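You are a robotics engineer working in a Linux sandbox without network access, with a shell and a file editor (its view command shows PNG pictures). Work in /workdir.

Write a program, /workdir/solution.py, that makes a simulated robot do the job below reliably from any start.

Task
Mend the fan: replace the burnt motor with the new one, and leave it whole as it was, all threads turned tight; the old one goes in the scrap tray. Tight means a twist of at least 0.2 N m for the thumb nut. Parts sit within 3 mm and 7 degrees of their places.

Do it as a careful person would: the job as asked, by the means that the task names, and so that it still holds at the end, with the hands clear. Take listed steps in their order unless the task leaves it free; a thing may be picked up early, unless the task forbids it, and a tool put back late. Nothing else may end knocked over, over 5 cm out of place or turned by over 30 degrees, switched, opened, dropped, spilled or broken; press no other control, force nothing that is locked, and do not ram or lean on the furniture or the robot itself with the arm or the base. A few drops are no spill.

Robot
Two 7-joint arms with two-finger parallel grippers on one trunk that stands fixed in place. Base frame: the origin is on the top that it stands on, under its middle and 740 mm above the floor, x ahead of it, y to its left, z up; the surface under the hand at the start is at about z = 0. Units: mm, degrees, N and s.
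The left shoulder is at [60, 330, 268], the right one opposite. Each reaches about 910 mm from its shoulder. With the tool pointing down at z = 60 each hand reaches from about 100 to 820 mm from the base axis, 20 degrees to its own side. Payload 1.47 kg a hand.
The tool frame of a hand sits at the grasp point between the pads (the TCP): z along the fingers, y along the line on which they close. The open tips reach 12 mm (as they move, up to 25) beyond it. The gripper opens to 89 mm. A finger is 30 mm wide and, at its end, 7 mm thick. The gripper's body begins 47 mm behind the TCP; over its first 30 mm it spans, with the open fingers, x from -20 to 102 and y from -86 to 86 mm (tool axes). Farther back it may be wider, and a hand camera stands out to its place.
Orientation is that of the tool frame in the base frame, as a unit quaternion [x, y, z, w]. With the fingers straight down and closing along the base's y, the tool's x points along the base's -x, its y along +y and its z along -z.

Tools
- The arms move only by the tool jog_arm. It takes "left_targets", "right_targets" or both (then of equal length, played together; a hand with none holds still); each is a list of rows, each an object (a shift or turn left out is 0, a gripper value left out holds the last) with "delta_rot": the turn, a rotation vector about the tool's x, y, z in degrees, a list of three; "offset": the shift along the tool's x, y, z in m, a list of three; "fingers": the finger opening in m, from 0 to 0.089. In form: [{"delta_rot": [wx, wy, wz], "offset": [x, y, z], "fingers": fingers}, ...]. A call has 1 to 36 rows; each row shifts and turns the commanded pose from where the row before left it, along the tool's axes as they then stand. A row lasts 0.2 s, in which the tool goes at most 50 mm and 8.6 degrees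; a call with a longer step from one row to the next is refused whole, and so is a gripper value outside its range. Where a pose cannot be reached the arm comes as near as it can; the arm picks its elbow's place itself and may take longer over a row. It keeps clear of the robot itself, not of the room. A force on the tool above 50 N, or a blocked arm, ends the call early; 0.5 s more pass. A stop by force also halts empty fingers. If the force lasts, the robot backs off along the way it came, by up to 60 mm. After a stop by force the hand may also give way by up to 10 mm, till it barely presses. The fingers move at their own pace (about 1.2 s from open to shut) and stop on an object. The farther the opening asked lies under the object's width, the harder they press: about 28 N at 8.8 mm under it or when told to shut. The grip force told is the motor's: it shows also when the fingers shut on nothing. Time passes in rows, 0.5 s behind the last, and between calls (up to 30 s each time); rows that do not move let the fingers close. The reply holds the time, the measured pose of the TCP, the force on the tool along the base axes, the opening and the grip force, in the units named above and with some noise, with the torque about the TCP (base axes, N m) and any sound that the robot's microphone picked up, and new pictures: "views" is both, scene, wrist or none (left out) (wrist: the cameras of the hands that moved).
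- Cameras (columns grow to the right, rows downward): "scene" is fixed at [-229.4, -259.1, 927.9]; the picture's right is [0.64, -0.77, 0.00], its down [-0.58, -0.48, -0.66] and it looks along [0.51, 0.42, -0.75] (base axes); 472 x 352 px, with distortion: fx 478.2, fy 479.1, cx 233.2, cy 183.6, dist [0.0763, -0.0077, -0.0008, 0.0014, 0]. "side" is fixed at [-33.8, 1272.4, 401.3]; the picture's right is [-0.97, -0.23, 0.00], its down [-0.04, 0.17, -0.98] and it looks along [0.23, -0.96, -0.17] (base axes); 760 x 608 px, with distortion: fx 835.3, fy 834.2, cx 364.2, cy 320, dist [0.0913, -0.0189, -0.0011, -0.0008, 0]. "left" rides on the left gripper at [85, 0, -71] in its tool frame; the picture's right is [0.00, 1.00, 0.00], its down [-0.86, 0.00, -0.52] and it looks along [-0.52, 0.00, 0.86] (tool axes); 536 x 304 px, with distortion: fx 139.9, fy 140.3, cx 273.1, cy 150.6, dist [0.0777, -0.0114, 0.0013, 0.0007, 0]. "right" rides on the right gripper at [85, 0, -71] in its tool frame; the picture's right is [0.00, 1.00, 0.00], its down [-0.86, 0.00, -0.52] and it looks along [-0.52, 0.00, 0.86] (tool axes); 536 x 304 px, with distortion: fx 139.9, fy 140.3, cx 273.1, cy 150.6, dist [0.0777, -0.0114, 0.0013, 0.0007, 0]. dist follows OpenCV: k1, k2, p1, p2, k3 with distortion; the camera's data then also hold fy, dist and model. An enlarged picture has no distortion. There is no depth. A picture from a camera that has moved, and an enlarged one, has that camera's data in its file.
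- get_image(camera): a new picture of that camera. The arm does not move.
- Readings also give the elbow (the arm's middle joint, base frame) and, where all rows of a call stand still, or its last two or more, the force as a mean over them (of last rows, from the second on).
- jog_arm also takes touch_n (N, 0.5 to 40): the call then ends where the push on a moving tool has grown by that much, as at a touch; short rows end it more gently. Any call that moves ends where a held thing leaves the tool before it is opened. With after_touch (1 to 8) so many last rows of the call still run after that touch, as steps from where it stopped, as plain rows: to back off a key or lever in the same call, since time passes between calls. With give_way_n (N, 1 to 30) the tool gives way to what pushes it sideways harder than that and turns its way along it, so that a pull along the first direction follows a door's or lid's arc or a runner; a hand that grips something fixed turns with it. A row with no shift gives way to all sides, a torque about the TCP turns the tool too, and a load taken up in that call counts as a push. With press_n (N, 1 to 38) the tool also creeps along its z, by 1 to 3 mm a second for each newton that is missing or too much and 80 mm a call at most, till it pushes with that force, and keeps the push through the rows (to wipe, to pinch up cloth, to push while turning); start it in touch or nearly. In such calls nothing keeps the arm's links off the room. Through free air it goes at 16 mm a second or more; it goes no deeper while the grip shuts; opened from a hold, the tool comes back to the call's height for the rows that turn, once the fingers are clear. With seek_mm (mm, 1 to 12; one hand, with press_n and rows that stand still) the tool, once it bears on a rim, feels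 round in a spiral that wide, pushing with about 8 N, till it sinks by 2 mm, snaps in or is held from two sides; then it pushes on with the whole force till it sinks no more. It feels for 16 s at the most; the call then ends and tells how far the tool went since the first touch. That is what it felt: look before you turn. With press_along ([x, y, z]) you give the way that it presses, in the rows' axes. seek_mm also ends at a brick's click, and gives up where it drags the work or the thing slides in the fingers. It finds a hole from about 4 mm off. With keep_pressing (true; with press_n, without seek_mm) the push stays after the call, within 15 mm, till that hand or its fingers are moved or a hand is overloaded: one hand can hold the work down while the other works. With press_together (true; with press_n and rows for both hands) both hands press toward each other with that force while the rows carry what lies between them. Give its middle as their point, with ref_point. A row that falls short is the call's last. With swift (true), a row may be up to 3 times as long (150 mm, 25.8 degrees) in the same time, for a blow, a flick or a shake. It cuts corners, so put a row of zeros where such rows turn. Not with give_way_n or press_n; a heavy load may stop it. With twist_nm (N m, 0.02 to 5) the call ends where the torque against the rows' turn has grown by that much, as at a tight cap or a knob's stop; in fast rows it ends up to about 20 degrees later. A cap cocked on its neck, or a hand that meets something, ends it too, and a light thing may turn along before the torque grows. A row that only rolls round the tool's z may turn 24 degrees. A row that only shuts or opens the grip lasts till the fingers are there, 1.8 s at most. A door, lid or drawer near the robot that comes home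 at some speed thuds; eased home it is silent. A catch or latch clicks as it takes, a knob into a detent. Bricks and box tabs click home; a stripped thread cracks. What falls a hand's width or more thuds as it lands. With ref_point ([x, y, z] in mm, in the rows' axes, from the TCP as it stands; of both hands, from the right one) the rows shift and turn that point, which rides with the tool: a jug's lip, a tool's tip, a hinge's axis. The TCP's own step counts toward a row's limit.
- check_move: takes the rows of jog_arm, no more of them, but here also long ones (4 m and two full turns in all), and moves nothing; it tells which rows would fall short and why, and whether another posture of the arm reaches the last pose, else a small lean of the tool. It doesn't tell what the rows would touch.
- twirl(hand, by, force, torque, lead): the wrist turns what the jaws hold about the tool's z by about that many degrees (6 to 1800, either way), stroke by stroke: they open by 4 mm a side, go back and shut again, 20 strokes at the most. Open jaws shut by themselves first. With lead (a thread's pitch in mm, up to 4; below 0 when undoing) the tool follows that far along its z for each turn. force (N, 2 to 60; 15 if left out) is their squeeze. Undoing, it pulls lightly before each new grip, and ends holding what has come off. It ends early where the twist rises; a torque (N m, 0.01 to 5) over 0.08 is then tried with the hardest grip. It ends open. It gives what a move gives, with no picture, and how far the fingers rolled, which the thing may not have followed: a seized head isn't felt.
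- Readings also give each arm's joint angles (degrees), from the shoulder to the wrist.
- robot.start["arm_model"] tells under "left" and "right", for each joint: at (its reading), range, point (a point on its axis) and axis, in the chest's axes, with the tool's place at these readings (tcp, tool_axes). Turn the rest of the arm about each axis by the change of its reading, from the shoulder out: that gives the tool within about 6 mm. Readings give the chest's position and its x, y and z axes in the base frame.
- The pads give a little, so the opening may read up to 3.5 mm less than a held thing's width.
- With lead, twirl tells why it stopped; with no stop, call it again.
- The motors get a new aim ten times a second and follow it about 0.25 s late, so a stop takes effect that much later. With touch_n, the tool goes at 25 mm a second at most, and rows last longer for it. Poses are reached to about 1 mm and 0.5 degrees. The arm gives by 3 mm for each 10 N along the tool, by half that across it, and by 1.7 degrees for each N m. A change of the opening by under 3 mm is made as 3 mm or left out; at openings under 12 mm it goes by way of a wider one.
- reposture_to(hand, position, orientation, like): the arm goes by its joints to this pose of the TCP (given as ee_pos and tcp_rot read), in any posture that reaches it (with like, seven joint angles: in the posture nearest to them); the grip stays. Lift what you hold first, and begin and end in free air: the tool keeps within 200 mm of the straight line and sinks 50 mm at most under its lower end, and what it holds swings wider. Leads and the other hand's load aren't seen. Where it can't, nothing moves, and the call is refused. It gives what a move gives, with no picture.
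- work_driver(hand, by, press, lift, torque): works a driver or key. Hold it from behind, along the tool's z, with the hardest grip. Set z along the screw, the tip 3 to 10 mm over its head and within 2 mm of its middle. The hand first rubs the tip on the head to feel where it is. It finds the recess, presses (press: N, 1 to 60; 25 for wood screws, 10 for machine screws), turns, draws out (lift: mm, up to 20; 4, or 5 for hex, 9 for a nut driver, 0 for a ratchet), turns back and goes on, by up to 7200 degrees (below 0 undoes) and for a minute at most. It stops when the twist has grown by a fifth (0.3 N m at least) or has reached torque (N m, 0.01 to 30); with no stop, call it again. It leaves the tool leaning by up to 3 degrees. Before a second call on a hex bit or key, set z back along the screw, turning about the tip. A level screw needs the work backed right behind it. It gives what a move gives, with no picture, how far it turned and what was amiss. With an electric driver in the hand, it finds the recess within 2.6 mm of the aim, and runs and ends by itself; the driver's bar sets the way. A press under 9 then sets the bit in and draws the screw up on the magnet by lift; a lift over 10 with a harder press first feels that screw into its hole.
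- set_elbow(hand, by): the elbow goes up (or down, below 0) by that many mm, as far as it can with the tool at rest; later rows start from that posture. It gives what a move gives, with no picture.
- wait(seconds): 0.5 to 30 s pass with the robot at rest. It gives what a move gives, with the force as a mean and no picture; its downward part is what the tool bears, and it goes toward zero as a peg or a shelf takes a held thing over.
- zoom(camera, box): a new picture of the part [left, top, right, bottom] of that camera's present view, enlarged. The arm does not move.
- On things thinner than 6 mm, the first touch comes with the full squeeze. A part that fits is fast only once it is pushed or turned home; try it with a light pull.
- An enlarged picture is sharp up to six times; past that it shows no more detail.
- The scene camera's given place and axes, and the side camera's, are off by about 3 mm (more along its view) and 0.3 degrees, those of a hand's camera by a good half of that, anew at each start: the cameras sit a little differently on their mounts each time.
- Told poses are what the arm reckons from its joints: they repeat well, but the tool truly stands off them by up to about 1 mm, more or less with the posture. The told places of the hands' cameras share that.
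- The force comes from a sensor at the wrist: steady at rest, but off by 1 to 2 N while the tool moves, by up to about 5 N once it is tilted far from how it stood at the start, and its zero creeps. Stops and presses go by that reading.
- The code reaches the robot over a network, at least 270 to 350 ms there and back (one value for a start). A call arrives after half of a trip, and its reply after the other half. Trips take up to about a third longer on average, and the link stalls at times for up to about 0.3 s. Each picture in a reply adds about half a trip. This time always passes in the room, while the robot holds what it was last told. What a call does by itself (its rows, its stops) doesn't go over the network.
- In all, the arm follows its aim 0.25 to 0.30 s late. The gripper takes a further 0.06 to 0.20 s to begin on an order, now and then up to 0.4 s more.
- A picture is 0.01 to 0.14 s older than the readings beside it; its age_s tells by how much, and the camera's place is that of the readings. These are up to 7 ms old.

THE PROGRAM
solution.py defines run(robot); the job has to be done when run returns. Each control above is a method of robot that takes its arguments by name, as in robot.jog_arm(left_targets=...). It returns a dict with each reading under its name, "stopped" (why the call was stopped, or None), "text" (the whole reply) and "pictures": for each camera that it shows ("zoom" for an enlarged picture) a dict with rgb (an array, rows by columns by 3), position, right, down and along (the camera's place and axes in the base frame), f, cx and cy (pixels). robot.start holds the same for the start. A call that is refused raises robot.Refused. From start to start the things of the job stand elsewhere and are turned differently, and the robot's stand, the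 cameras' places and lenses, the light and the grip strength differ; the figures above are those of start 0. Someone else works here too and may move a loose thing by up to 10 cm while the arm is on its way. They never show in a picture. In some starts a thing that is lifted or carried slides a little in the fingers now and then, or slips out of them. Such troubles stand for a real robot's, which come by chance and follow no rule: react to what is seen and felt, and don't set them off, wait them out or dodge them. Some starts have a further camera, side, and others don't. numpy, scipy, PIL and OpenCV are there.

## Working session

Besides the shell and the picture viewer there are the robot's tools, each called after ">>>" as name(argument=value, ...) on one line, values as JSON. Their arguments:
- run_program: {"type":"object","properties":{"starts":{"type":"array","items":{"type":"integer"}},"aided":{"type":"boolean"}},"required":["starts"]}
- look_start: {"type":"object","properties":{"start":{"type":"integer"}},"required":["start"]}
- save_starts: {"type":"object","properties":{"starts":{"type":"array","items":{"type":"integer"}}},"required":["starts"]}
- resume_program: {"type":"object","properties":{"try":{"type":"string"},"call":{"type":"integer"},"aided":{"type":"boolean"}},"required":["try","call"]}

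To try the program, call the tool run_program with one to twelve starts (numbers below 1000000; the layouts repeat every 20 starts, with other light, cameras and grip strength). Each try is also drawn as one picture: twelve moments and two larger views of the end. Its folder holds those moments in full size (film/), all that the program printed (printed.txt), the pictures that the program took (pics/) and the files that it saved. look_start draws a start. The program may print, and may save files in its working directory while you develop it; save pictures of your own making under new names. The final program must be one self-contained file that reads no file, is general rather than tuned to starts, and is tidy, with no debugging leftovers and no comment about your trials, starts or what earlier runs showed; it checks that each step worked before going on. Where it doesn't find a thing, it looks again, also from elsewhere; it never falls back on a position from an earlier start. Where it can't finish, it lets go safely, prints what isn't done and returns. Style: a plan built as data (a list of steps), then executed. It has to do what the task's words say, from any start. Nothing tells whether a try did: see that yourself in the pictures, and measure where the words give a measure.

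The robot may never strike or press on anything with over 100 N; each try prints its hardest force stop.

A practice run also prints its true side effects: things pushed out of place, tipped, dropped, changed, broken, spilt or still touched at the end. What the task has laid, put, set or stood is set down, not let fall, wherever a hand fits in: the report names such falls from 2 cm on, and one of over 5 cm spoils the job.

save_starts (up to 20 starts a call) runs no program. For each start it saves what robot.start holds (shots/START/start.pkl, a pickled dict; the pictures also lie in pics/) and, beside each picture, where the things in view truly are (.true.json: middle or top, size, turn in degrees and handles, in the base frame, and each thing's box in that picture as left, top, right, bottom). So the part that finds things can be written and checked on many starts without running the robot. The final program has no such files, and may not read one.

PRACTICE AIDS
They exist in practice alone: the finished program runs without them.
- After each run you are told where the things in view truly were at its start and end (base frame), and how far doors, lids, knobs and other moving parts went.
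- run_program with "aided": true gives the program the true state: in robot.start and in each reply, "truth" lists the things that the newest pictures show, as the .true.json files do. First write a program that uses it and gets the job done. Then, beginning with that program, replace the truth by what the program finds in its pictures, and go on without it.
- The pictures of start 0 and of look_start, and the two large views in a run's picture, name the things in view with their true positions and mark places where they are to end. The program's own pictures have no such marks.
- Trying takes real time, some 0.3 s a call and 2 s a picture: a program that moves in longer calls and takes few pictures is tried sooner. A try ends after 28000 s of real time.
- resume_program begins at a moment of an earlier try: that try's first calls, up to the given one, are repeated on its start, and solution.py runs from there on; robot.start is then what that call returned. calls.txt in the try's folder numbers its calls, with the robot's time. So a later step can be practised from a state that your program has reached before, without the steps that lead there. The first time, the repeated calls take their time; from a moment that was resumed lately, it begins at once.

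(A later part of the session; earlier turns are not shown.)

```bash
cd /workdir && cut -c1-260 runs/020_start14/log.txt | sed 's/ *\(left\|right\) joints allow.*//' 
```

```text
== survey ['leaflet', 'frame', 'tray', 'new motor'] call 0 real 0 cpu 0
  [1] t=1 l jog_1  p=[391.3 -11.  380.3] y180 l0.0 F=[0.2 0.  0.1] w=88.8 g=0.1 j=[  39    0    7   92    0   88 -134]
  [2] t=2 r jog_1  p=[ 391.8 -464.5  380.1] y180 l0.1 F=[ 0.6 -0.4 -0.2] w=88.8 g=0.2 j=[-65 -28  32 113  14  91 144]
  [3] t=6 l repo  p=[427.4 375.2 380. ] y11 l0.1 F=[ 0.1 -0.2  0.1] w=88.8 g=0.0 j=[ -6 -20  -1 112   0  88   4]  
  [4] t=10 r repo  p=[ 427.4 -374.8  379.9] y-11 l0.2 F=[ 0.1  0.3 -0.3] w=88.8 g=0.1 j=[-27 -21  16 112   6  88  -2]  
    search ['LEAFLET'] [(0.79, [434.0, -104.0], 168), (0.63, [212.0, 607.0], 90), (0.5, [191.0, -329.0], -171)]
    search ['FRAME'] [(0.74, [185.0, -140.0], 0), (0.73, [230.0, -506.0], 0), (0.5, [425.0, -224.0], 81)]
    fit confirm #7 frame s=0.75 like=0.69 [ 183.8 -142.5    0. ] y-0.0 d=[-1.2 -2.5  0. ] [ 0.  0. -0.]
    search ['TRAY'] [(0.5, [254.0, -464.0], 3), (0.31, [245.0, -563.0], 168), (0.27, [350.0, -437.0], 96)]
    fit confirm #8 tray s=0.30 like=0.37 [ 243.3 -465.7    0. ] y1.0 d=[-10.7  -1.7   0. ] [ 0.  0. -2.] ERR [ 3.3 34.3  0. ] 1.0 tilt 0
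    fit confirm #9 tray s=0.33 like=0.34 [ 241.7 -446.3    0. ] y2.9 d=[-12.3  17.7   0. ] [ 0.   0.  -0.1] ERR [ 1.7 53.7  0. ] 2.9 tilt 0
    fit confirm #10 tray s=0.17 like=0.35 [ 242.1 -563.6    0. ] y177.3 d=[-2.9 -0.6  0. ] [0.  0.  9.3] ERR [  2.1 -63.6   0. ] -2.7 tilt 0
    fit confirm #11 tray s=0.29 like=0.20 [ 239.2 -581.3    0. ] y175.0 d=[ -5.8 -18.3   0. ] [0. 0. 7.] ERR [ -0.8 -81.3   0. ] -5.0 tilt 0
    fit confirm #12 tray s=0.04 like=0.15 [ 359.1 -442.4    0. ] y95.0 d=[ 9.1 -5.4  0. ] [ 0.  0. -1.] ERR [119.1  57.6   0. ] -85.0 tilt 0
    fit confirm #13 tray s=0.23 like=0.04 [ 353.9 -427.9    0. ] y102.0 d=[3.9 9.1 0. ] [0. 0. 6.] ERR [113.9  72.1   0. ] -78.0 tilt 0
    search ['NEW_MOTOR'] [(0.77, [74.0, 142.0], -74), (0.52, [74.0, -368.0], -38), (0.49, [335.0, -266.0], -18)]
    fit confirm #14 new motor s=0.89 like=0.90 [ 68.7 148.6   0. ] y-70.2 d=[-5.3  6.6  0. ] [0.  0.  3.8] ERR [ 1.2 -2.6  0. ] 0.8 tilt 0
  [15] t=18 l repo  p=[420.1 199.6 379.7] y0 l0.2 F=[0.3 0.2 0.2] w=88.8 g=0.0 j=[ 20 -18   0 110   0  88  20]  
    search ['TRAY'] [(0.51, [254.0, -464.0], 0), (0.32, [245.0, -563.0], 168), (0.28, [161.0, -500.0], 3)]
    fit confirm #17 tray s=0.32 like=0.29 [ 242.7 -457.3    0. ] y1.1 d=[-11.3   6.7   0. ] [0.  0.  1.1] ERR [ 2.7 42.7  0. ] 1.1 tilt 0
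    fit confirm #18 tray s=0.23 like=0.27 [ 239.6 -566.3    0. ] y169.0 d=[-5.4 -3.3  0. ] [0. 0. 1.] ERR [ -0.4 -66.3   0. ] -11.0 tilt 0
    fit confirm #19 tray s=0.12 like=0.24 [ 142.  -507.6    0. ] y1.8 d=[-19.   -7.6   0. ] [ 0.   0.  -1.2] ERR [-98.   -7.6   0. ] 1.8 tilt 0
  [20] t=22 l repo  p=[427.3 375.1 380.1] y11 l0.2 F=[ 0.1 -0.2  0. ] w=88.8 g=0.0 j=[ -6 -20   0 112   0  88   4]  
  [21] t=24 r repo  p=[ 420.4 -200.7  380.3] y-0 l0.4 F=[ 0.6  0.1 -0.1] w=88.8 g=0.1 j=[  1 -18  16 110   5  88  15]  
    search ['TRAY'] [(0.52, [254.0, -464.0], 3), (0.32, [245.0, -563.0], 168), (0.28, [161.0, -500.0], 3)]
    fit confirm #23 tray s=0.30 like=0.32 [ 244.9 -475.1    0. ] y-0.1 d=[ -9.1 -11.1   0. ] [ 0.   0.  -3.1]
    fit confirm #24 tray s=0.17 like=0.37 [ 243.3 -558.1    0. ] y178.4 d=[-1.7  4.9  0. ] [ 0.   0.  10.4]
    fit confirm #25 tray s=0.18 like=0.21 [ 141.2 -502.5    0. ] y1.9 d=[-19.8  -2.5   0. ] [ 0.   0.  -1.1]
  [26] t=29 r repo  p=[ 322.5 -592.2  379.8] y-65 l0.4 F=[ 0.5  0.  -0.3] w=88.8 g=0.0 j=[-45 -20   0 112   0  88  20]  
  [27] t=31 r repo  p=[ 299.6 -420.4  300.1] y-60 l0.3 F=[0.9 0.3 0. ] w=88.8 g=0.1 j=[-20 -45   0 142   0  83  40]  
    search ['TRAY'] [(0.81, [242.0, -500.0], 0), (0.36, [251.0, -401.0], 174), (0.32, [335.0, -461.0], 18)]
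    fit confirm #29 tray s=0.57 like=0.90 [ 240.4 -502.6    0. ] y0.0 d=[-1.6 -2.6  0. ] [0. 0. 0.] ERR [ 0.4 -2.6  0. ] 0.0 tilt 0
== calibrate ['frame'] call 29 real 33 cpu 4
  [30] t=34 r repo  p=[ 323.6 -589.   379.7] y-65 l0.2 F=[ 0.4 -0.4  0.2] w=88.8 g=0.1 j=[-45 -20   0 112   0  88  20]  
  [31] t=36 l repo  p=[305.2 117.  304. ] y6 l0.4 F=[ 0.   0.  -0.3] w=88.8 g=0.0 j=[ 36 -30   4 132   2  78  44]  
  [32] t=39 l repo  p=[ 184.7 -141.8  229.7] y-0 l0.3 F=[0.  0.  0.1] w=88.8 g=0.0 j=[ 70   4   6 112   0  64  76]  
    fit confirm #33 frame s=0.87 like=0.80 [ 182.  -141.2    0. ] y0.1 d=[-1.9  1.3  0. ] [0.  0.  0.1] ERR [ 2.  -1.2  0. ] 0.1 tilt 0
  [35] t=45 l repo  p=[ 184.2 -141.8  230.9] y180 l0.2 F=[ 0.2 -0.1 -0.2] w=88.8 g=0.1 j=[  61    4   15  112   -1   64 -104]  
    fit confirm #36 frame s=0.89 like=0.83 [ 178.9 -139.     0. ] y0.1 d=[-3.1  2.2  0. ] [0. 0. 0.] ERR [-1.1  1.   0. ] 0.1 tilt 0
    fit calibrate #37 frame s=0.64 like=0.80 [ 181.9 -141.2    0. ] y0.1 d=[ 3.  -2.2  0. ] [ 0.  0. -0.] ERR [ 1.9 -1.2  0. ] 0.1 tilt 0
    fit calibrate #37 frame s=0.68 like=0.83 [ 178.8 -139.4    0. ] y0.1 d=[-0.  -0.4  0. ] [0. 0. 0.] ERR [-1.2  0.6  0. ] 0.1 tilt 0
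    mount [-0.64, -0.05, 2.84, -0.02, -0.06, -0.02] [ 180.4 -139.9    0.1] y0.1  ERR [0.4 0.1 0.1] 0.1 tilt 0
  [38] t=50 l repo  p=[305.  117.2 305.4] y-84 l1.8 F=[ 0.  -0.1  0. ] w=88.8 g=0.0 j=[ 30 -30   9 132   3  78 -47]  
  [39] t=52 l repo  p=[427.1 374.8 380.3] y11 l0.2 F=[0.1 0.  0.2] w=88.8 g=0.0 j=[ -6 -20  -1 112   0  88   4]  
  [40] t=55 r repo  p=[ 353.7 -296.7  387.8] y13 l0.3 F=[ 0.2  0.3 -0.1] w=88.8 g=0.0 j=[  6 -34   0 121   0  93  -6]  
  [41] t=57 r repo  p=[ 180.3 -140.7  380.5] y90 l0.0 F=[ 0.4  0.2 -0.5] w=88.8 g=0.2 j=[ 57 -48   0 130   0  98 -33]  
  [42] t=59 r repo  p=[ 180.3 -140.5  229.6] y90 l0.2 F=[ 0.4  0.3 -0.6] w=88.8 g=0.1 j=[ 56 -53   1 157   1  76 -33]  
    fit confirm #43 frame s=0.90 like=0.85 [ 180.3 -138.     0.1] y0.0 d=[-0.1  1.9  0. ] [ 0.  -0.  -0.1] ERR [0.3 2.  0.1] 0.0 tilt 0
  [45] t=65 r repo  p=[ 180.5 -141.   229.9] y-90 l0.2 F=[ 0.6  0.  -0.5] w=88.8 g=0.0 j=[ 55 -53   2 157   1  76 146]  
    fit confirm #46 frame s=0.83 like=0.86 [ 180.1 -143.1    0.1] y0.1 d=[-0.2 -5.1  0. ] [-0.   0.   0.1] ERR [ 0.1 -3.1  0.1] 0.1 tilt 0
    fit calibrate #47 frame s=0.65 like=0.85 [ 180.3 -138.1    0.1] y0.0 d=[0.2 5.1 0. ] [ 0. -0. -0.] ERR [0.3 1.9 0.1] 0.0 tilt 0
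    fit calibrate #47 frame s=0.66 like=0.86 [ 180.1 -143.1    0.1] y0.1 d=[0.  0.1 0. ] [-0.  0.  0.] ERR [ 0.1 -3.1  0.1] 0.1 tilt 0
    mount [0.08, 2.05, 0.05, -0.15, -0.03, -0.02] [ 180.2 -140.6    0. ] y0.1  ERR [ 0.2 -0.6  0. ] 0.1 tilt 0
== take_off ['guard'] call 47 real 59 cpu 6
  [48] t=72 r repo  p=[ 181.  -141.1  380.3] y-90 l0.2 F=[ 0.2  0.  -0.2] w=88.8 g=0.1 j=[ 53 -48   2 130   2  98 145]  
  [49] t=75 r repo  p=[ 353.  -297.9  388. ] y-78 l0.2 F=[ 0.5  0.3 -0.3] w=88.8 g=0.2 j=[  4 -34   1 121   1  93  83]  
  [50] t=77 r repo  p=[ 322.9 -590.2  380.3] y-65 l0.2 F=[ 0.1  0.4 -0.1] w=88.8 g=0.1 j=[-44 -20   0 112   0  88  21]  
  [51] t=81 l repo  p=[173.5 -18.3 379.6] y-120 l55.0 F=[ 0.  -0.2  0.1] w=88.8 g=0.0 j=[ 35 -40   5 143  60  76 -96]  
  [52] t=83 l repo  p=[174.3 -17.2 201.5] y-120 l55.2 F=[ 0.1 -0.2  0.3] w=88.8 g=0.1 j=[  38  -27    8  160   74   59 -123]  
  [53] t=85 l jog_2 [0.0] p=[174.2 -17.3 201.8] y-120 l55.0 F=[-0.1 -0.2  0.1] w=0.0 g=20.3 j=[  38  -27    8  160   74   59 -123]
    fit confirm #54 frame s=0.88 like=0.61 [ 181.4 -138.8    0. ] y0.2 d=[1.2 1.8 0. ] [-0.   0.   0.1] ERR [1.4 1.2 0. ] 0.2 tilt 0
  [55] t=88 l jog_6  p=[172.  -20.9  68.2] y-120 l55.1 F=[ 0.1 -0.2  0.1] w=0.0 g=20.3 j=[  39    2   10  158   94   50 -155]
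  [56] t=91 l jog_11 {'touch_n': 5} p=[150.  -57.   40.1] y-120 l55.0 F=[-0.1  0.3  0. ] w=0.0 g=20.6 j=[  44   11   14  153  105   46 -161]
  [57] t=93 l jog_9 {'touch_n': 3} p=[150.8 -57.8  31.8] y-120 l55.0 F=[ 0.1 -0.1  0.3] w=0.0 g=19.9 j=[  44   13   14  152  106   46 -163] stopped in row 8 (left hand): the force on the tool changed by as much as was asked; the commanded p
  [58] t=95 l jog_3  p=[150.7 -57.7  31.7] y-120 l55.2 F=[-0.6  9.2 19.7] w=0.0 g=22.4 j=[  43   13   14  152  106   47 -163]
  [59] t=96 l jog_1  p=[150.7 -57.6  31.6] y-120 l55.6 F=[-2.   9.4 24.5] w=0.0 g=22.5 j=[  43   13   14  152  106   47 -163]
  [60] t=97 l jog_1  p=[150.7 -57.4  31.5] y-120 l55.8 F=[-1.8  8.3 28.7] w=0.0 g=21.5 j=[  43   14   14  152  106   47 -164]
  [61] t=98 l jog_1  p=[150.7 -57.4  31.5] y-120 l55.9 F=[-1.8  6.2 27.6] w=0.0 g=21.5 j=[  43   14   14  152  106   48 -164]
  [62] t=99 l jog_1  p=[150.7 -57.3  31.4] y-121 l56.2 F=[-1.7  5.8 32.1] w=0.0 g=22.0 j=[  43   14   14  152  106   48 -165]
  [63] t=102 r repo  p=[ 354.6 -297.1  387.7] y-47 l0.3 F=[0.3 0.2 0. ] w=88.8 g=0.1 j=[  7 -33   0 121   0  93  54]  
  [64] t=104 r repo  p=[ 181.2 -139.7  380.1] y-30 l0.3 F=[ 0.2  0.  -0.4] w=88.8 g=0.1 j=[ 54 -48   2 130   1  97  86]  
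  [65] t=106 r repo  p=[ 181.2 -139.6  204.5] y-30 l0.1 F=[ 0.5  0.5 -0.3] w=88.8 g=0.0 j=[ 55 -52   2 161   2  71  85]  
  [66] t=108 r jog_2 [0.044] p=[ 181.2 -139.5  204.7] y-30 l0.1 F=[ 0.3  0.5 -0.3] w=43.6 g=0.1 j=[ 55 -52   2 161   2  71  85]
    fit confirm #67 frame s=0.92 like=0.76 [ 180.  -140.6    0. ] y0.1 d=[-1.4 -1.8  0. ] [ 0.  -0.  -0.2] ERR [-0.  -0.6  0. ] 0.1 tilt 0
  [69] t=110 r jog_1  p=[ 179.8 -141.7  170.5] y-30 l0.1 F=[ 0.6 -0.2 -0.4] w=43.6 g=0.0 j=[ 55 -51   3 166   2  65  85]
  [70] t=111 r jog_1  p=[ 180.6 -140.   171.8] y-30 l0.1 F=[ 0.5  0.1 -0.2] w=43.6 g=0.0 j=[ 55 -51   3 166   3  65  85]
  [71] t=112 r jog_1  p=[ 180.3 -141.1  170.6] y-30 l0.1 F=[ 0.3 -0.1 -0.2] w=43.6 g=0.0 j=[ 54 -51   3 166   3  65  85]
  [72] t=115 r jog_9 {'touch_n': 6} p=[ 180.3 -140.4  135.8] y-30 l0.4 F=[ 0.7  0.4 -0.3] w=43.6 g=0.0 j=[ 54 -48   4 171   3  57  86]
  [73] t=116 r jog_1  p=[ 180.3 -140.4  136.1] y-30 l0.5 F=[ 0.6  0.4 -0.1] w=43.6 g=0.0 j=[ 54 -48   4 171   3  57  86]
  [74] t=118 r jog_2 [0.0] p=[ 180.2 -140.5  136.1] y-30 l0.4 F=[ 0.1 -0.1  0.1] w=31.6 g=27.7 j=[ 54 -48   4 171   3  57  85]
  [75] t=122 r jog_15  p=[ 180.  -140.6  159. ] y-30 l0.5 F=[ 0.4  0.2 -0.8] w=31.6 g=28.0 j=[ 55 -50   3 168   2  62  86]
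  [76] t=124 r jog_5 {'touch_n': 12} p=[ 179.7 -140.9  171.4] y-30 l0.5 F=[-0.1  0.3 -0.7] w=31.6 g=27.8 j=[ 55 -51   3 166   2  65  86]
  [77] t=125 r jog_2  p=[ 179.7 -140.3  205.8] y-30 l0.5 F=[ 0.7  0.1 -0.7] w=31.6 g=27.8 j=[ 54 -53   3 161   2  72  86]
  [78] t=127 l jog_6  p=[149.9 -56.7  42.1] y-120 l55.0 F=[-0.1  0.1 -0.4] w=0.0 g=20.2 j=[  43   10   14  153  105   46 -160]
  [79] t=128 l jog_4  p=[171.1 -20.5  67.9] y-120 l55.0 F=[ 0.  -0.2  0.1] w=0.0 g=20.1 j=[  39    2   11  158   95   50 -155]
  [80] t=130 l jog_5  p=[173.7 -15.4 202.7] y-120 l54.9 F=[-0.1 -0.2 -0.1] w=0.0 g=20.0 j=[  37  -28    9  160   74   59 -123]
  [83] t=134 l repo  p=[300.7 180.6 292.1] y-60 l33.7 F=[-0.3 -0.4 -0.1] w=0.0 g=20.0 j=[ 10 -37  -3 143  30  84 -65]  
  [84] t=136 l repo  p=[427.2 375.6 379.9] y11 l0.1 F=[-0.5 -0.3 -0.1] w=0.0 g=20.1 j=[ -8 -20   1 112   0  88   4]  
  [85] t=139 r repo  p=[229.2  54.4 205. ] y61 l0.5 F=[ 0.4  0.4 -1. ] w=31.6 g=28.1 j=[ 64  -8   2 130   1  58   5]  
  [86] t=142 r repo  p=[278.2 249.7 204.6] y150 l0.2 F=[ 0.1  0.3 -0.5] w=31.6 g=28.1 j=[ 68  31   2  79  -2  70 -80]  
  [88] t=144 r jog_5  p=[278.8 249.7  83.7] y150 l0.1 F=[ 0.3  0.4 -0.6] w=31.6 g=28.1 j=[ 66  38   4  88  -3  54 -79]
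  [89] t=146 r jog_7 {'touch_n': 4} p=[278.6 249.7  50.8] y150 l0.1 F=[ 0.  -0.3 -0.1] w=31.6 g=28.1 j=[ 68  40   2  89  -2  50 -80]
  [90] t=149 r jog_13 {'touch_n': 2.5} p=[278.5 249.4  37.8] y150 l0.1 F=[0.2 0.2 0.6] w=31.6 g=27.9 j=[ 68  42   2  89  -2  49 -80] stopped in row 12 (right hand): the force on the tool changed by as much as was asked; the commanded
  [91] t=151 r jog_2 [0.044] p=[278.5 249.3  37.7] y150 l0.1 F=[ 0.4  0.2 -0.4] w=44.4 g=0.1 j=[ 68  42   2  89  -2  49 -80]
  [92] t=154 r jog_5 {'touch_n': 12} p=[278.2 250.7  50.7] y150 l0.1 F=[ 0.2  0.7 -0.7] w=44.4 g=0.1 j=[ 68  41   2  89  -2  51 -80]
  [93] t=156 r jog_8  p=[277.4 249.8 205.3] y150 l0.1 F=[ 0.3  0.  -0.6] w=44.4 g=0.1 j=[ 66  31   4  79  -2  71 -79]
    fit confirm #94 guard s=0.87 like=1.00 [278.3 249.6   0. ] y-180.0 d=[-0.2  0.3  0. ] [0. 0. 0.] ERR [ 0.3 -0.4  0. ] 0.0 tilt 0
== note_yaw ['wheel'] call 94 real 216 cpu 12
  [95] t=160 r repo  p=[ 300.2 -170.   292.9] y42 l0.6 F=[0.5 0.8 0.1] w=44.4 g=0.1 j=[ 20 -38  11 139   6  79 -15]  
  [96] t=162 r repo  p=[ 323.  -589.8  380.8] y-65 l0.3 F=[ 0.3  0.6 -0.1] w=44.4 g=0.1 j=[-44 -20   0 112   0  88  20]  
  [97] t=164 l repo  p=[302.6 118.5 291.8] y-85 l0.2 F=[-0.2  0.1 -0.1] w=0.0 g=20.1 j=[ 36 -31   4 135   2  76 -45]  
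  [98] t=166 l repo  p=[ 179.6 -140.4  205.1] y180 l0.3 F=[-0.2  0.2 -0.1] w=0.0 g=20.5 j=[  74    4    2  116    0   60 -104]  
    fit confirm #99 frame s=0.93 like=0.87 [ 179.9 -141.2    0. ] y-0.4 d=[-0.1 -0.6  0. ] [ 0.  -0.  -0.4] ERR [0.9 0.8 0. ] -0.4 tilt 0
    fit note_yaw #100 wheel s=0.88 like=0.20 [ 180.1 -141.3   70. ] y-1.1 d=[ 0.2 -0.1  0. ] [ 0.  -0.  -0.8] ERR [0.7 0.5 0. ] -1.1 tilt 0
    fit note_yaw #100 wheel s=0.31 like=0.19 [ 180.2 -141.4   70. ] y11.3 d=[ 0.3 -0.1  0. ] [-0.  -0.  -0.3] ERR [0.8 0.4 0. ] 11.3 tilt 0
    fit note_yaw #100 wheel s=0.30 like=0.13 [ 180.3 -141.3   70. ] y17.9 d=[ 0.4 -0.1  0. ] [-0.  -0.  -5.7] ERR [0.9 0.5 0. ] 17.9 tilt 0
    fit note_yaw #100 wheel s=0.25 like=0.23 [ 180.1 -141.3   70. ] y43.1 d=[ 0.2 -0.1  0. ] [0.  0.  7.5] ERR [0.7 0.5 0. ] -28.9 tilt 0
    fit note_yaw #100 wheel s=0.24 like=0.25 [ 180.2 -141.3   70. ] y49.1 d=[ 0.3 -0.1  0. ] [0.  0.  1.5] ERR [0.8 0.5 0. ] -22.9 tilt 0
    fit note_yaw #100 wheel s=0.88 like=0.20 [ 180.1 -141.4   70. ] y70.8 d=[ 0.2 -0.1  0. ] [ 0.   0.  11.2] ERR [0.7 0.4 0. ] -1.2 tilt 0
== take_off ['wheel'] call 100 real 228 cpu 13
  [101] t=169 l jog_1  p=[ 179.9 -140.6  205.3] y179 l0.2 F=[-0.1 -0.2  0. ] w=0.0 g=20.3 j=[  73    4    2  116    0   60 -105]
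  [102] t=171 l jog_2 [0.03] p=[ 179.9 -140.6  205.2] y179 l0.2 F=[-0.1  0.  -0.1] w=30.0 g=0.1 j=[  73    4    2  116    0   60 -105]
    fit confirm #103 frame s=0.94 like=0.86 [ 180.  -141.2    0. ] y-0.4 d=[0.1 0.  0. ] [ 0. -0. -0.] ERR [1.  0.8 0. ] -0.4 tilt 0
  [105] t=173 l jog_2  p=[ 180.1 -141.1  153.9] y179 l0.2 F=[-0.3 -0.2 -0.2] w=30.0 g=0.1 j=[  73    8    3  120   -1   52 -105]
  [106] t=176 l jog_10 {'touch_n': 6} p=[ 179.8 -140.5  114.3] y179 l0.2 F=[ 0.   0.  -0.4] w=30.0 g=0.1 j=[  77   12   -1  123    0   46 -105]
  [107] t=177 l jog_1  p=[ 179.8 -140.6  114.5] y179 l0.2 F=[-0.2  0.1 -0.5] w=30.0 g=0.0 j=[  77   12   -1  123    0   46 -105]
  [108] t=178 l jog_1  p=[ 179.5 -141.7  114.4] y179 l0.2 F=[-0.3  0.1 -0.3] w=30.0 g=0.2 j=[  77   12   -1  122    0   46 -105]
  [109] t=179 l jog_1  p=[ 180.5 -141.7  114.6] y179 l0.3 F=[-0.1  0.1 -0.3] w=30.0 g=0.0 j=[  77   12   -1  123    1   46 -106]
  [110] t=181 l jog_2 [0.0] p=[ 180.8 -141.4  114.6] y179 l0.2 F=[-0.2  0.  -0.2] w=18.0 g=28.1 j=[  77   12   -1  123    1   46 -106]
  [111] t=184 l jog_8 {'touch_n': 9} p=[ 180.7 -141.   133.8] y179 l0.3 F=[-0.3  0.3 -0.5] w=18.0 g=28.2 j=[  76   10   -1  122    0   49 -106]
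  [112] t=186 l jog_5 {'touch_n': 12} p=[ 180.2 -141.   145.7] y179 l0.2 F=[ 0.   0.2 -0.6] w=18.0 g=27.6 j=[  76    9   -1  121    0   50 -106]
  [113] t=187 l jog_3  p=[ 180.6 -140.4  205.5] y179 l0.3 F=[ 0.  -0.1 -0.7] w=18.0 g=27.9 j=[  76    4    0  116    0   60 -106]
  [116] t=190 l repo  p=[172.7  40.2 205. ] y-90 l0.1 F=[ 0.  -0.2 -0.3] w=18.0 g=28.7 j=[ 31 -37  34 148  22  66 -40]  
  [118] t=192 l jog_5  p=[172.3  39.6  89.4] y-90 l0.1 F=[ 0.2  0.1 -0.7] w=18.0 g=28.6 j=[ 29 -21  43 159  23  40 -38]
  [119] t=195 l jog_7 {'touch_n': 4} p=[172.3  39.9  56.7] y-90 l0.2 F=[ 0.  -0.2 -0.2] w=18.0 g=27.9 j=[ 26 -14  47 160  20  30 -35]
  [120] t=198 l jog_13 {'touch_n': 2.5} p=[173.3  39.8  44.5] y-90 l0.2 F=[ 0.2  0.2 -0.6] w=18.0 g=27.9 j=[ 24 -10  48 161  16  27 -33] stopped in row 11 (left hand): the force on the tool changed by as much as was asked; the commanded
  [121] t=199 l jog_2 [0.03] p=[173.4  39.8  44.5] y-90 l0.0 F=[-0.1 -0.1 -0.3] w=29.6 g=0.0 j=[ 24 -10  48 161  16  27 -33]
  [122] t=201 l jog_5 {'touch_n': 12} p=[173.   40.   56.3] y-90 l0.2 F=[ 0.   0.3 -0.1] w=29.6 g=0.0 j=[ 26 -13  46 160  19  30 -35]
  [123] t=204 l jog_8  p=[173.8  40.3 205. ] y-90 l0.2 F=[-0.3  0.  -0.5] w=29.6 g=0.1 j=[ 32 -36  32 148  20  65 -40]
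    fit confirm #124 wheel s=0.96 like=1.00 [174.2  38.3   0. ] y90.5 d=[ 0.8 -1.5  0. ] [0.  0.  0.6] ERR [ 0.4 -0.1  0. ] -0.5 tilt 0
== note_layout ['burnt motor', 'bridge', 'first nut', 'second nut'] call 124 real 272 cpu 14
  [125] t=208 l repo  p=[ 180.3 -141.4  205.3] y-0 l0.2 F=[-0.2 -0.1 -0.4] w=29.6 g=0.0 j=[ 53   5  24 116  -2  60  77]  
    fit confirm #126 frame s=0.94 like=0.94 [ 179.7 -141.4    0. ] y-0.4 d=[-0.3 -0.2  0. ] [-0.  0.  0.] ERR [0.7 0.6 0. ] -0.4 tilt 0
    fit note_layout #127 burnt motor s=0.70 like=0.00 [ 179.  -141.5    6. ] y-0.4 d=[-0.7 -0.1  0. ] [ 0.  -0.  -0.1] ERR [ 0.  -0.8  0. ] 0.6 tilt 0
    fit note_layout #127 bridge s=0.83 like=0.22 [ 180.2 -141.8   40. ] y-0.3 d=[ 0.4 -0.3  0. ] [-0.   0.   0.1] ERR [1.2 0.2 0. ] -0.3 tilt 0
    fit note_layout #127 first nut s=0.94 like=0.18 [ 179.6 -195.6   52. ] y-0.4 d=[ 0.3 -0.2  0. ] [-0.  0.  0.] ERR [0.6 0.4 0. ] -0.4 tilt 0
    fit note_layout #127 second nut s=0.88 like=0.18 [180.4 -87.9  52. ] y-0.4 d=[ 0.3 -0.5  0. ] [-0.  0.  0.] ERR [0.4 0.1 0. ] -0.4 tilt 0
    fit note_layout #127 burnt motor s=0.30 like=0.00 [ 178.6 -141.4    6. ] y90.1 d=[-1.1 -0.   0. ] [0.  0.  0.5] ERR [-0.4 -0.7  0. ] 91.1 tilt 0
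    fit note_layout #127 bridge s=0.12 like=0.07 [ 179.9 -141.9   40. ] y89.0 d=[ 0.2 -0.5  0. ] [-0.  -0.  -0.6] ERR [0.9 0.1 0. ] 89.0 tilt 0
    fit note_layout #127 first nut s=0.27 like=0.00 [ 233.  -141.7   52. ] y89.7 d=[-0.7  0.1  0. ] [0. 0. 0.] ERR [ 53.  -53.7   0. ] -0.3 tilt 0
    fit note_layout #127 first nut s=0.14 like=0.00 [ 124.6 -141.1   52. ] y89.6 d=[-1.2 -0.   0. ] [0. 0. 0.] ERR [-55.4 -53.1   0. ] -0.4 tilt 0
    fit note_layout #127 burnt motor s=0.38 like=0.00 [ 181.4 -141.4    6. ] y179.6 d=[ 1.7 -0.   0. ] [-0.  0. -0.] ERR [ 2.4 -0.7  0. ] -179.4 tilt 0
    fit note_layout #127 bridge s=0.83 like=0.21 [ 180.2 -141.8   40. ] y179.7 d=[ 0.4 -0.3  0. ] [ 0.  -0.   0.1] ERR [1.2 0.2 0. ] -0.3 tilt 0
    fit note_layout #127 second nut s=0.88 like=0.18 [180.4 -87.9  52. ] y179.6 d=[ 0.3 -0.5  0. ] [ 0. -0.  0.] ERR [0.4 0.1 0. ] -0.4 tilt 0
    fit note_layout #127 first nut s=0.94 like=0.18 [ 179.6 -195.6   52. ] y179.6 d=[ 0.3 -0.2  0. ] [ 0. -0.  0.] ERR [0.6 0.4 0. ] -0.4 tilt 0
    fit note_layout #127 burnt motor s=0.26 like=0.00 [ 178.8 -141.5    6. ] y-90.8 d=[-0.9 -0.1  0. ] [ 0.   0.  -0.4] ERR [-0.2 -0.7  0. ] -89.8 tilt 0
    fit note_layout #127 bridge s=0.12 like=0.07 [ 179.9 -141.9   40. ] y-91.0 d=[ 0.2 -0.5  0. ] [ 0.   0.  -0.6] ERR [0.9 0.1 0. ] 89.0 tilt 0
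    fit note_layout #127 first nut s=0.14 like=0.00 [ 124.6 -141.1   52. ] y-90.4 d=[-1.2 -0.   0. ] [-0. -0.  0.] ERR [-55.4 -53.1   0. ] -0.4 tilt 0
    fit note_layout #127 first nut s=0.27 like=0.00 [ 233.  -141.7   52. ] y-90.3 d=[-0.7  0.1  0. ] [-0. -0.  0.] ERR [ 53.  -53.7   0. ] -0.3 tilt 0
!! The fan is mended.
```

```bash
cd /workdir && cut -c1-220 runs/020_start0/log.txt | sed 's/ *\(left\|right\) joints allow.*//' | sed -n '5,90p'
```

```text
  [4] t=13 r repo  p=[ 427.3 -374.9  379.9] y-11 l0.0 F=[ 0.1  0.3 -0.1] w=88.9 g=0.1 j=[ -7 -20   0 112   0  88   4]  
    search ['LEAFLET'] [(0.79, [506.0, 172.0], -6), (0.65, [230.0, -632.0], -90), (0.63, [260.0, 856.0], 90)]
    search ['FRAME'] [(0.76, [182.0, 115.0], 0), (0.76, [227.0, -245.0], 0), (0.51, [503.0, 43.0], 81)]
    fit confirm #7 frame s=0.77 like=0.70 [182.5 113.2   0. ] y0.2 d=[ 0.5 -1.8  0. ] [0.  0.  0.2]
    search ['TRAY'] [(0.5, [245.0, -227.0], 93), (0.29, [341.0, -200.0], 99), (0.28, [254.0, -326.0], 0)]
    fit confirm #8 tray s=0.36 like=0.52 [ 249.9 -238.6    0. ] y90.2 d=[  4.9 -11.6   0. ] [ 0.   0.  -2.8] ERR [ 9.9 11.4  0. ] -89.8 tilt 0
    fit confirm #9 tray s=0.41 like=0.20 [ 234.1 -236.3    0. ] y90.3 d=[-10.9  -9.3   0. ] [ 0.   0.  -2.7] ERR [-5.9 13.7  0. ] -89.7 tilt 0
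    fit confirm #10 tray s=0.05 like=0.14 [ 360.7 -196.5    0. ] y106.5 d=[19.7  3.5  0. ] [0.  0.  7.5] ERR [120.7  53.5   0. ] -73.5 tilt 0
    fit confirm #11 tray s=0.12 like=0.18 [ 352.1 -194.6    0. ] y106.0 d=[11.1  5.4  0. ] [0. 0. 7.] ERR [112.1  55.4   0. ] -74.0 tilt 0
    fit confirm #12 tray s=0.18 like=0.23 [ 240.1 -326.4    0. ] y0.4 d=[-13.9  -0.4   0. ] [0.  0.  0.4] ERR [  0.1 -76.4   0. ] 0.4 tilt 0
    fit confirm #13 tray s=0.18 like=0.18 [ 243.1 -337.2    0. ] y-0.6 d=[-10.9 -11.2   0. ] [ 0.   0.  -0.6] ERR [  3.1 -87.2   0. ] -0.6 tilt 0
    search ['NEW_MOTOR'] [(0.83, [320.0, 298.0], -74), (0.49, [110.0, 313.0], -105), (0.48, [62.0, -365.0], -38)]
    fit confirm #14 new motor s=0.91 like=0.85 [316.6 296.5   0. ] y-73.2 d=[-3.4 -1.5  0. ] [0.  0.  0.7] ERR [-0.6  1.   0. ] 0.8 tilt 0
  [15] t=22 l repo  p=[420.  199.8 379.4] y-0 l0.3 F=[-0.2  0.  -0.1] w=88.9 g=0.2 j=[  1 -18  16 110   5  88  15]  
    search ['TRAY'] [(0.52, [251.0, -245.0], 177), (0.31, [242.0, -146.0], 9), (0.29, [338.0, -197.0], 102)]
    fit confirm #17 tray s=0.58 like=0.61 [ 243.5 -247.5    0. ] y180.0 d=[-7.5 -2.5  0. ] [0. 0. 3.] ERR [3.5 2.5 0. ] -0.0 tilt 0
== calibrate ['frame'] call 17 real 22 cpu 3
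  [18] t=26 l repo  p=[182.4 113.4 229.4] y-0 l0.3 F=[-0.1  0.2  0. ] w=88.9 g=0.0 j=[ 41 -49  16 154  12  74  48]  
    fit confirm #19 frame s=0.90 like=0.84 [180.8 111.    0. ] y0.1 d=[-1.7 -2.2  0. ] [ 0.  0. -0.] ERR [0.8 1.  0. ] 0.1 tilt 0
  [21] t=32 l repo  p=[182.6 113.2 230.1] y-180 l0.3 F=[-0.1  0.2  0. ] w=88.9 g=0.0 j=[  43  -48   14  154   11   73 -131]  
    fit confirm #22 frame s=0.90 like=0.87 [179.5 109.4   0. ] y0.1 d=[-1.3 -1.6  0. ] [ 0.   0.  -0.1] ERR [-0.5 -0.6  0. ] 0.1 tilt 0
    fit calibrate #23 frame s=0.65 like=0.83 [180.7 111.    0. ] y0.1 d=[1.2 1.6 0. ] [0. 0. 0.] ERR [0.7 1.  0. ] 0.1 tilt 0
    fit calibrate #23 frame s=0.69 like=0.87 [179.5 109.6   0. ] y0.1 d=[-0.   0.2  0. ] [0. 0. 0.] ERR [-0.5 -0.4  0. ] 0.1 tilt 0
    mount [0.33, 0.45, 0.27, -0.01, 0.06, 0.03] [180.1 110.2  -0. ] y0.1  ERR [ 0.1  0.2 -0. ] 0.1 tilt 0
  [24] t=37 l repo  p=[363.6 277.7 315.3] y-59 l1.8 F=[-0.3  0.1  0.1] w=88.9 g=0.0 j=[  0 -34   6 133   6  81 -55]  
  [25] t=39 l repo  p=[322.9 590.2 380.2] y65 l0.1 F=[-0.1 -0.2  0.1] w=88.9 g=0.1 j=[-45 -20   0 112   0  88  20]  
  [26] t=41 r repo  p=[409.6 -94.6 308.1] y-6 l0.2 F=[0.1 0.  0. ] w=88.9 g=0.1 j=[ 33 -11   1 116   0  76  40]  
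  [27] t=43 r repo  p=[179.2 110.5 229.8] y0 l0.1 F=[ 0.2  0.1 -0.2] w=88.9 g=0.1 j=[ 75  -2   0 120   0  63  75]  
    fit confirm #28 frame s=0.91 like=0.82 [181.9 109.9  -0. ] y-0.0 d=[ 1.9 -0.3 -0. ] [-0.  -0.  -0.1] ERR [ 1.9 -0.1 -0. ] -0.0 tilt 0
  [30] t=49 r repo  p=[179.7 110.5 229.7] y-180 l0.3 F=[ 0.3  0.  -0.1] w=88.9 g=0.1 j=[  73   -2    2  120    0   63 -105]  
    fit confirm #31 frame s=0.88 like=0.87 [179.9 110.7  -0. ] y-0.0 d=[-2.1  0.7  0. ] [-0. -0. -0.] ERR [-0.1  0.7 -0. ] -0.0 tilt 0
    fit calibrate #32 frame s=0.69 like=0.82 [181.9 110.   -0. ] y-0.0 d=[ 2.1 -0.7  0. ] [0. 0. 0.] ERR [ 1.9  0.  -0. ] -0.0 tilt 0
    fit calibrate #32 frame s=0.70 like=0.87 [179.8 110.6  -0. ] y-0.0 d=[-0. -0.  0.] [0. 0. 0.] ERR [-0.2  0.6 -0. ] -0.0 tilt 0
    mount [-0.35, 0.48, 1.79, 0.05, -0.0, 0.01] [180.9 110.2   0. ] y-0.0  ERR [0.9 0.2 0. ] -0.0 tilt 0
== take_off ['guard'] call 32 real 43 cpu 5
  [33] t=58 r repo  p=[174.3 -13.2 201.5] y120 l55.0 F=[-1.  -1.3 -2.9] w=88.9 g=0.2 j=[  33  -32    7  163   70   64 -123]  
  [34] t=60 r jog_2 [0.0] p=[174.6 -12.7 202. ] y120 l55.0 F=[-1.  -1.3 -3. ] w=0.0 g=22.4 j=[  33  -32    7  163   70   64 -123]
    fit confirm #35 frame s=0.92 like=0.64 [181.2 110.1   0. ] y0.1 d=[ 0.4 -0.1  0. ] [ 0.  -0.   0.1] ERR [1.2 0.1 0. ] 0.1 tilt 0
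  [36] t=63 r jog_6  p=[172.   -7.2  67.4] y120 l55.0 F=[-0.6 -1.5 -2.6] w=0.0 g=22.5 j=[  35   -1   10  161   90   52 -156]
  [37] t=66 r jog_11 {'touch_n': 5} p=[151.1  29.2  39.8] y120 l55.0 F=[-1.  -1.3 -2.7] w=0.0 g=22.8 j=[  40    8   14  157  102   48 -162]
  [38] t=69 r jog_9 {'touch_n': 3} p=[151.4  28.8  32.2] y120 l55.0 F=[-0.7 -1.3 -2.4] w=0.0 g=23.1 j=[  40   10   14  156  103   48 -164] stopped in row 7 (right hand): the force on the tool changed by as much as was as
  [39] t=70 r jog_3  p=[151.3  28.7  32.1] y120 l55.3 F=[ -1.9 -10.1  17.7] w=0.0 g=22.3 j=[  40   10   14  156  103   48 -164]
  [40] t=72 r jog_2  p=[151.3  28.6  32. ] y120 l55.6 F=[ -1.9 -11.6  26.5] w=0.0 g=22.3 j=[  39   11   14  156  103   49 -165]
  [41] t=73 r jog_1  p=[151.3  28.5  31.9] y120 l55.7 F=[-2.3 -9.1 27.5] w=0.0 g=21.9 j=[  39   11   14  156  103   49 -165]
  [42] t=74 r jog_1  p=[151.3  28.3  31.9] y121 l56.0 F=[-2.8 -7.4 29.6] w=0.0 g=22.6 j=[  39   11   14  156  104   50 -166]
  [43] t=75 r jog_1  p=[151.4  28.2  31.6] y121 l56.3 F=[-3.5 -5.5 31.7] w=0.0 g=22.2 j=[  39   11   14  156  104   50 -166]
  [44] t=78 l repo  p=[369.7 284.6 298.6] y-27 l0.3 F=[0.2 0.2 0.1] w=88.9 g=0.0 j=[  8 -32   0 135   0  78 -19]  
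  [45] t=80 l repo  p=[181.  110.  204.6] y-120 l0.5 F=[ 0.2 -0.2  0. ] w=88.9 g=0.0 j=[ 60 -45   1 158   0  68 -59]  
  [46] t=82 l jog_2 [0.044] p=[181.  110.  204.6] y-120 l0.2 F=[-0.1 -0.1  0.1] w=43.7 g=0.0 j=[ 60 -45   1 158   0  68 -59]
    fit confirm #47 frame s=0.87 like=0.66 [179.5 109.9   0. ] y0.1 d=[-1.7 -0.2 -0. ] [ 0.  -0.   0.1] ERR [-0.5 -0.1  0. ] 0.1 tilt 0
  [49] t=84 l jog_1  p=[179.3 109.6 171. ] y-120 l0.4 F=[-0.3  0.   0.2] w=43.7 g=0.1 j=[ 61 -43   1 162   1  61 -59]
  [50] t=87 l jog_9 {'touch_n': 6} p=[178.8 109.7 137. ] y-120 l0.4 F=[-0.2 -0.3  0.2] w=43.7 g=0.1 j=[ 60 -40   1 166   1  53 -59]
  [51] t=88 l jog_1  p=[178.9 109.6 137.3] y-120 l0.2 F=[-0.1  0.   0.3] w=43.7 g=0.1 j=[ 60 -40   1 166   1  53 -59]
  [52] t=90 l jog_1  p=[180.2 110.3 136.1] y-120 l0.3 F=[-0.1 -0.2  0.1] w=43.7 g=0.1 j=[ 60 -40   1 167   1  53 -60]
  [53] t=91 l jog_1  p=[179.2 109.6 136.3] y-120 l0.3 F=[ 0.  -0.1  0.1] w=43.7 g=0.0 j=[ 60 -39   2 166   1  53 -58]
  [54] t=93 l jog_2 [0.0] p=[179.6 109.3 136.4] y-119 l0.4 F=[ 2.4 -1.2  0.2] w=31.7 g=27.7 j=[ 60 -39   2 166   1  53 -58]
  [55] t=97 l jog_15  p=[179.1 109.7 158.9] y-119 l0.3 F=[-0.1 -0.3 -0.5] w=31.7 g=27.7 j=[ 60 -42   1 164   1  58 -58]
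  [56] t=99 l jog_5 {'touch_n': 12} p=[179.5 109.7 170.4] y-119 l0.3 F=[-0.2  0.  -0.5] w=31.7 g=27.8 j=[ 60 -43   1 162   1  61 -59]
  [57] t=100 l jog_2  p=[178.9 110.3 205.2] y-119 l0.2 F=[-0.2 -0.4 -0.4] w=31.7 g=28.2 j=[ 60 -46   1 158   1  68 -59]
  [58] t=102 r jog_6  p=[150.6  28.2  41.5] y120 l54.9 F=[-1.  -1.3 -2.9] w=0.0 g=22.4 j=[  40    8   14  157  102   48 -162]
  [59] t=104 r jog_4  p=[171.9  -8.   67.5] y120 l54.9 F=[-0.8 -1.3 -3. ] w=0.0 g=22.3 j=[  35   -1   10  161   90   53 -156]
  [60] t=106 r jog_5  p=[174.2 -13.8 202.1] y120 l54.8 F=[-0.8 -1.2 -2.8] w=0.0 g=22.3 j=[  32  -32    8  163   70   64 -123]
!! Beginning a step again: the guard cannot be brought to its place
!! Beginning a step again: the guard cannot be brought to its place
!! Beginning a step again: the guard cannot be brought to its place
!! Beginning a step again: the guard cannot be brought to its place
!! Beginning a step again: the guard cannot be brought to its place
!! Beginning a step again: the guard cannot be brought to its place
!! Giving up: the guard cannot be brought to its place
!! While drawing back: the guard cannot be brought to its place
  [77] t=118 l repo  p=[250.8 349.9 292.2] y-27 l0.1 F=[-0.1 -0.2 -0.3] w=31.7 g=28.2 j=[  4 -60  -6 150  -5  90 -26]  
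  [78] t=120 l repo  p=[323.3 590.6 380.4] y65 l0.2 F=[-0.1  0.  -0.3] w=31.7 g=27.9 j=[-44 -20   0 112   0  88  20]  
  [79] t=124 r repo  p=[ 426.3 -386.5  380.1] y-14 l0.2 F=[ 0.3 -0.1 -0.1] w=0.0 g=22.9 j=[ -9 -20   0 112   0  88   5]  
!! Not done: take off guard; note yaw wheel; take off wheel; note layout burnt motor, bridge, first nut, second nut
```

```bash
cd /workdir && ls runs/020_start0/pics | head -70 | tr '\n' ' '; cat runs/020_start0/pics/$(ls runs/020_start0/pics | grep json | grep -v true | tail -1); sed -n '/def L(n)/,$p' dev/dims.py; cat runs/020_start0/calls.txt | sed -n '55,66p' | cut -c1-200
```

```text
000_left.json 000_left.png 000_right.json 000_right.png 000_scene.json 000_scene.png 000_side.json 000_side.png 006_left.json 006_left.png 008_right.json 008_right.png 009_zoom.json 009_zoom.png 010_zoom.json 010_zoom.png 011_zoom.json 011_zoom.png 012_zoom.json 012_zoom.png 013_zoom.json 013_zoom.png 014_zoom.json 014_zoom.png 016_zoom.json 016_zoom.png 017_zoom.json 017_zoom.png 019_left.json 019_left.png 020_zoom.json 020_zoom.png 023_zoom.json 023_zoom.png 024_zoom.json 024_zoom.png 027_zoom.json 027_zoom.png 028_zoom.json 028_zoom.png 034_zoom.json 034_zoom.png 035_zoom.json 035_zoom.png 038_zoom.json 038_zoom.png 040_zoom.json 040_zoom.png 044_zoom.json 044_zoom.png 060_zoom.json 060_zoom.png 078_left.json 078_left.png 079_right.json 079_right.png 080_left.json 080_left.png 081_right.json 081_right.png 082_left.json 082_left.png 083_right.json 083_right.png 085_left.json 085_left.png 086_right.json 086_right.png 087_left.json 087_left.png {"position": [179.3, -20.9, 311.9], "right": [0.8624, 0.5063, 0.0012], "down": [0.4635, -0.7887, -0.4039], "along": [-0.2036, 0.3489, -0.9148], "f": 139.9, "cx": 273.1, "cy": 150.6, "fy": 140.3, "dist": [0.0777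, -0.0114, 0.0013, 0.0007, 0], "model": "radial", "age_s": 0.124}def L(n): return pickle.load(open('/workdir/runs/'+n+'.pkl','rb'))
def overlay(view, bodies, k=2, crop=True):
    im = cv2.resize((255*(view.rgb/255)**.7).astype(np.uint8), None, fx=k, fy=k, interpolation=cv2.INTER_CUBIC)
    allp=[]
    for i,(sh,po) in enumerate(bodies):
        _,px,n,_ = view.edges(sh,po,[b for j,b in enumerate(bodies) if j!=i])
        o,w = view.nearest_edges(px,n)
        for p,ww in zip(px,w):
            cv2.circle(im,tuple(np.rint(((p+.5)*k-.5)*8).astype(int).tolist()),8,(0,255,0) if ww>.06 else (255,0,0),-1,cv2.LINE_AA,3)
        allp.append(px)
    if crop and len(np.vstack(allp)):
        a=np.vstack(allp); lo=np.maximum(0,(a.min(0)-12)*k).astype(int); hi=((a.max(0)+12)*k).astype(int)
        im=im[lo[1]:hi[1],lo[0]:hi[0]]
    return im
def tile(ims,cols=3,size=(520,420),name='/workdir/pics/m.png',labels=None):
    W,H=size; rows=(len(ims)+cols-1)//cols
    M=np.zeros((H*rows,W*min(cols,len(ims)),3),np.uint8)
    for k,i in enumerate(ims):
        s=min(W/i.shape[1],H/i.shape[0]); i=cv2.resize(i,(int(i.shape[1]*s),int(i.shape[0]*s)),interpolation=cv2.INTER_AREA if s<1 else cv2.INTER_CUBIC)
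        M[(k//cols)*H:(k//cols)*H+i.shape[0],(k%cols)*W:(k%cols)*W+i.shape[1]]=i
        if labels: cv2.putText(M,labels[k],((k%cols)*W+3,(k//cols)*H+14),0,.45,(255,255,0),1,cv2.LINE_AA)
    cv2.imwrite(name,M[:,:,::-1])
def fitdims(make, dims, items, doubt=1.0, rounds=8, free=(3,3,.3,.1,.1,3)):
    """items: [(view, pose, others)]"""
    names=list(dims); d=np.array([dims[n] for n in names],float); d0=d.copy()
    sh=make(**dims)
    poses=[fit(v,sh,p,[5,5,0,0,0,4],o)[0] for v,p,o in items]
    nd=len(d); st=np.zeros((len(items),6)); free=np.array(free)
    for r in range(rounds):
        sh=make(**dict(zip(names,d))); shs=[make(**dict(zip(names,d+1e-4*e))) for e in np.eye(nd)]
        N=np.zeros((nd+6*len(items),)*2); b=np.zeros(len(N))
        N[:nd,:nd]+=np.eye(nd)/doubt**2; b[:nd]-=(d-d0)/doubt**2
        for i,(v,_,o) in enumerate(items):
            po=poses[i]; e=po.inverse(v.eye)
            pts,px,nr,g=v.edges(sh,po,o); off,w=v.nearest_edges(px,nr,6 if r<4 else 4)
            base=sh.outline(e); idx=np.array([np.argmin(np.linalg.norm(base-q,axis=1)) for q in po.inverse(pts)])
            Jd=np.stack([(((s.outline(e)[idx]-base[idx])@po.R.T)*g).sum(1)/1e-4 if len(s.points)==len(sh.points) else 0*off for s in shs],1)
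            J=np.zeros((len(pts),len(N))); J[:,:nd]=Jd; sl=slice(nd+6*i,nd+6*i+6); J[:,sl]=leverage(pts,g,po.t)
            N+=(J.T*w)@J; b+=(J.T*w)@off
            N[sl,sl]+=np.diag(1/free**2); b[sl]-=st[i]/free**2
        x=np.linalg.solve(N,b); d+=x[:nd]
        for i in range(len(items)):
            c=x[nd+6*i:nd+6*i+6]; st[i]+=c; poses[i]=moved(poses[i],c,poses[i].t)
    sd=np.sqrt(np.diag(np.linalg.inv(N)))[:nd]
    print(', '.join(f'{n}={x:.2f}(±{s:.2f})' for n,x,s in zip(names,d,sd)))
    sh=make(**dict(zip(names,d)))
    for (v,p,o),po in zip(items,poses): print('  ',po.t-p.t,round(wrap(po.yaw-p.yaw),2),round(agreement(v,sh,po,o),2))
    return sh,poses
def truth_pose(p,name,k=0):
    t=[t for t in p['truth'] if t['name']==name][k]
    po=upright(*t['centre'][:2],t['foot_top_z'][0],t['yaw']+90)
    off={'new motor':(-14,0,0),'burnt motor':(-14,0,0),'fan wheel':(-0.6,1.2,0)}.get(name,(0,0,0))
    return po*Pose(off)

def joint(models, items, rounds=10, verbose=True, mounts=None):
    """models: {name:(make,dims,doubt)}; items: [(view, camkey, model, pose, sigma6, others_fn)]"""
    off={}; x0=[]; sg=[]
    for m,(mk,d,db) in models.items(): off[m]=slice(len(x0),len(x0)+len(d)); x0+=list(d.values()); sg+=[db]*len(d)
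    for c in sorted({i[1] for i in items},key=str): off[c]=slice(len(x0),len(x0)+6); x0+=list((mounts or {}).get(c,[0]*6)); sg+=[4,4,4,.4,.4,.4] if 'side' in str(c) else [2,2,2,.2,.2,.2]
    for k,i in enumerate(items): off[k]=slice(len(x0),len(x0)+6); x0+=[0]*6; sg+=list(i[4])
    x0=np.array(x0,float); sg=np.array(sg,float); x=x0.copy()
    for r in range(rounds):
        N=np.diag(1/sg**2); b=-(x-x0)/sg**2; S={}
        for m,(mk,d,db) in models.items():
            v=x[off[m]]; S[m]=(mk(**dict(zip(d,v))),[mk(**dict(zip(d,v+1e-4*e))) for e in np.eye(len(v))])
        out=[]
        for k,(v,c,m,p,s6,ofn) in enumerate(items):
            v.remount(x[off[c]]); sh,shs=S[m]; po=moved(p,x[off[k]],p.t)
            o=[(S[n][0] if isinstance(n,str) else n,po*q) for n,q in ofn]
            mt=fit(v,sh,po,[6,6,0,0,0,3] if r==0 else [2,2,0,0,0,1],o)[0] if r<3 else po
            e=mt.inverse(v.eye)
            pts,px,nr,g=v.edges(sh,mt,o); f,w=v.nearest_edges(px,nr,6 if r<6 else 4)
            f=f+((pts-po(mt.inverse(pts)))*g).sum(1)
            base=sh.outline(e); idx=np.array([np.argmin(np.linalg.norm(base-q,axis=1)) for q in mt.inverse(pts)])
            J=np.zeros((len(pts),len(x)))
            if shs: J[:,off[m]]=np.stack([(((s.outline(e)[idx]-base[idx])@po.R.T)*g).sum(1)/1e-4 if len(s.points)==len(sh.points) else 0*f for s in shs],1)
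            J[:,off[k]]=leverage(pts,g,po.t); J[:,off[c]]=-leverage(pts,g,v.eye)@np.kron(np.eye(2),v.camera.R)
            if 'side' in str(c): w=w*.1
            N+=(J.T*w)@J; b+=(J.T*w)@f
            out.append((v,[(sh,po)]+o,f'{k} {m} {agreement(v,sh,po,o):.2f} {x[off[k]].round(1)}'))
        x+=np.linalg.solve(N,b)
    sd=np.sqrt(np.diag(np.linalg.inv(N)))
    for m,(mk,d,db) in models.items(): print(m,', '.join(f'{n}={a:.2f}(±{s:.1f})' for n,a,s in zip(d,x[off[m]],sd[off[m]])))
    for c in {i[1] for i in items}: print(c,x[off[c]],sd[off[c]])
    if verbose:
        for o in out: print(o[2])
    return out
55 96.6 s jog_arm
56 98.6 s jog_arm
57 99.9 s jog_arm
58 102.1 s jog_arm
59 103.8 s jog_arm
60 105.8 s jog_arm
61 106.2 s get_image
62 106.9 s get_image
63 107.6 s get_image
64 108.1 s get_image
65 108.8 s get_image
66 109.4 s get_image
```

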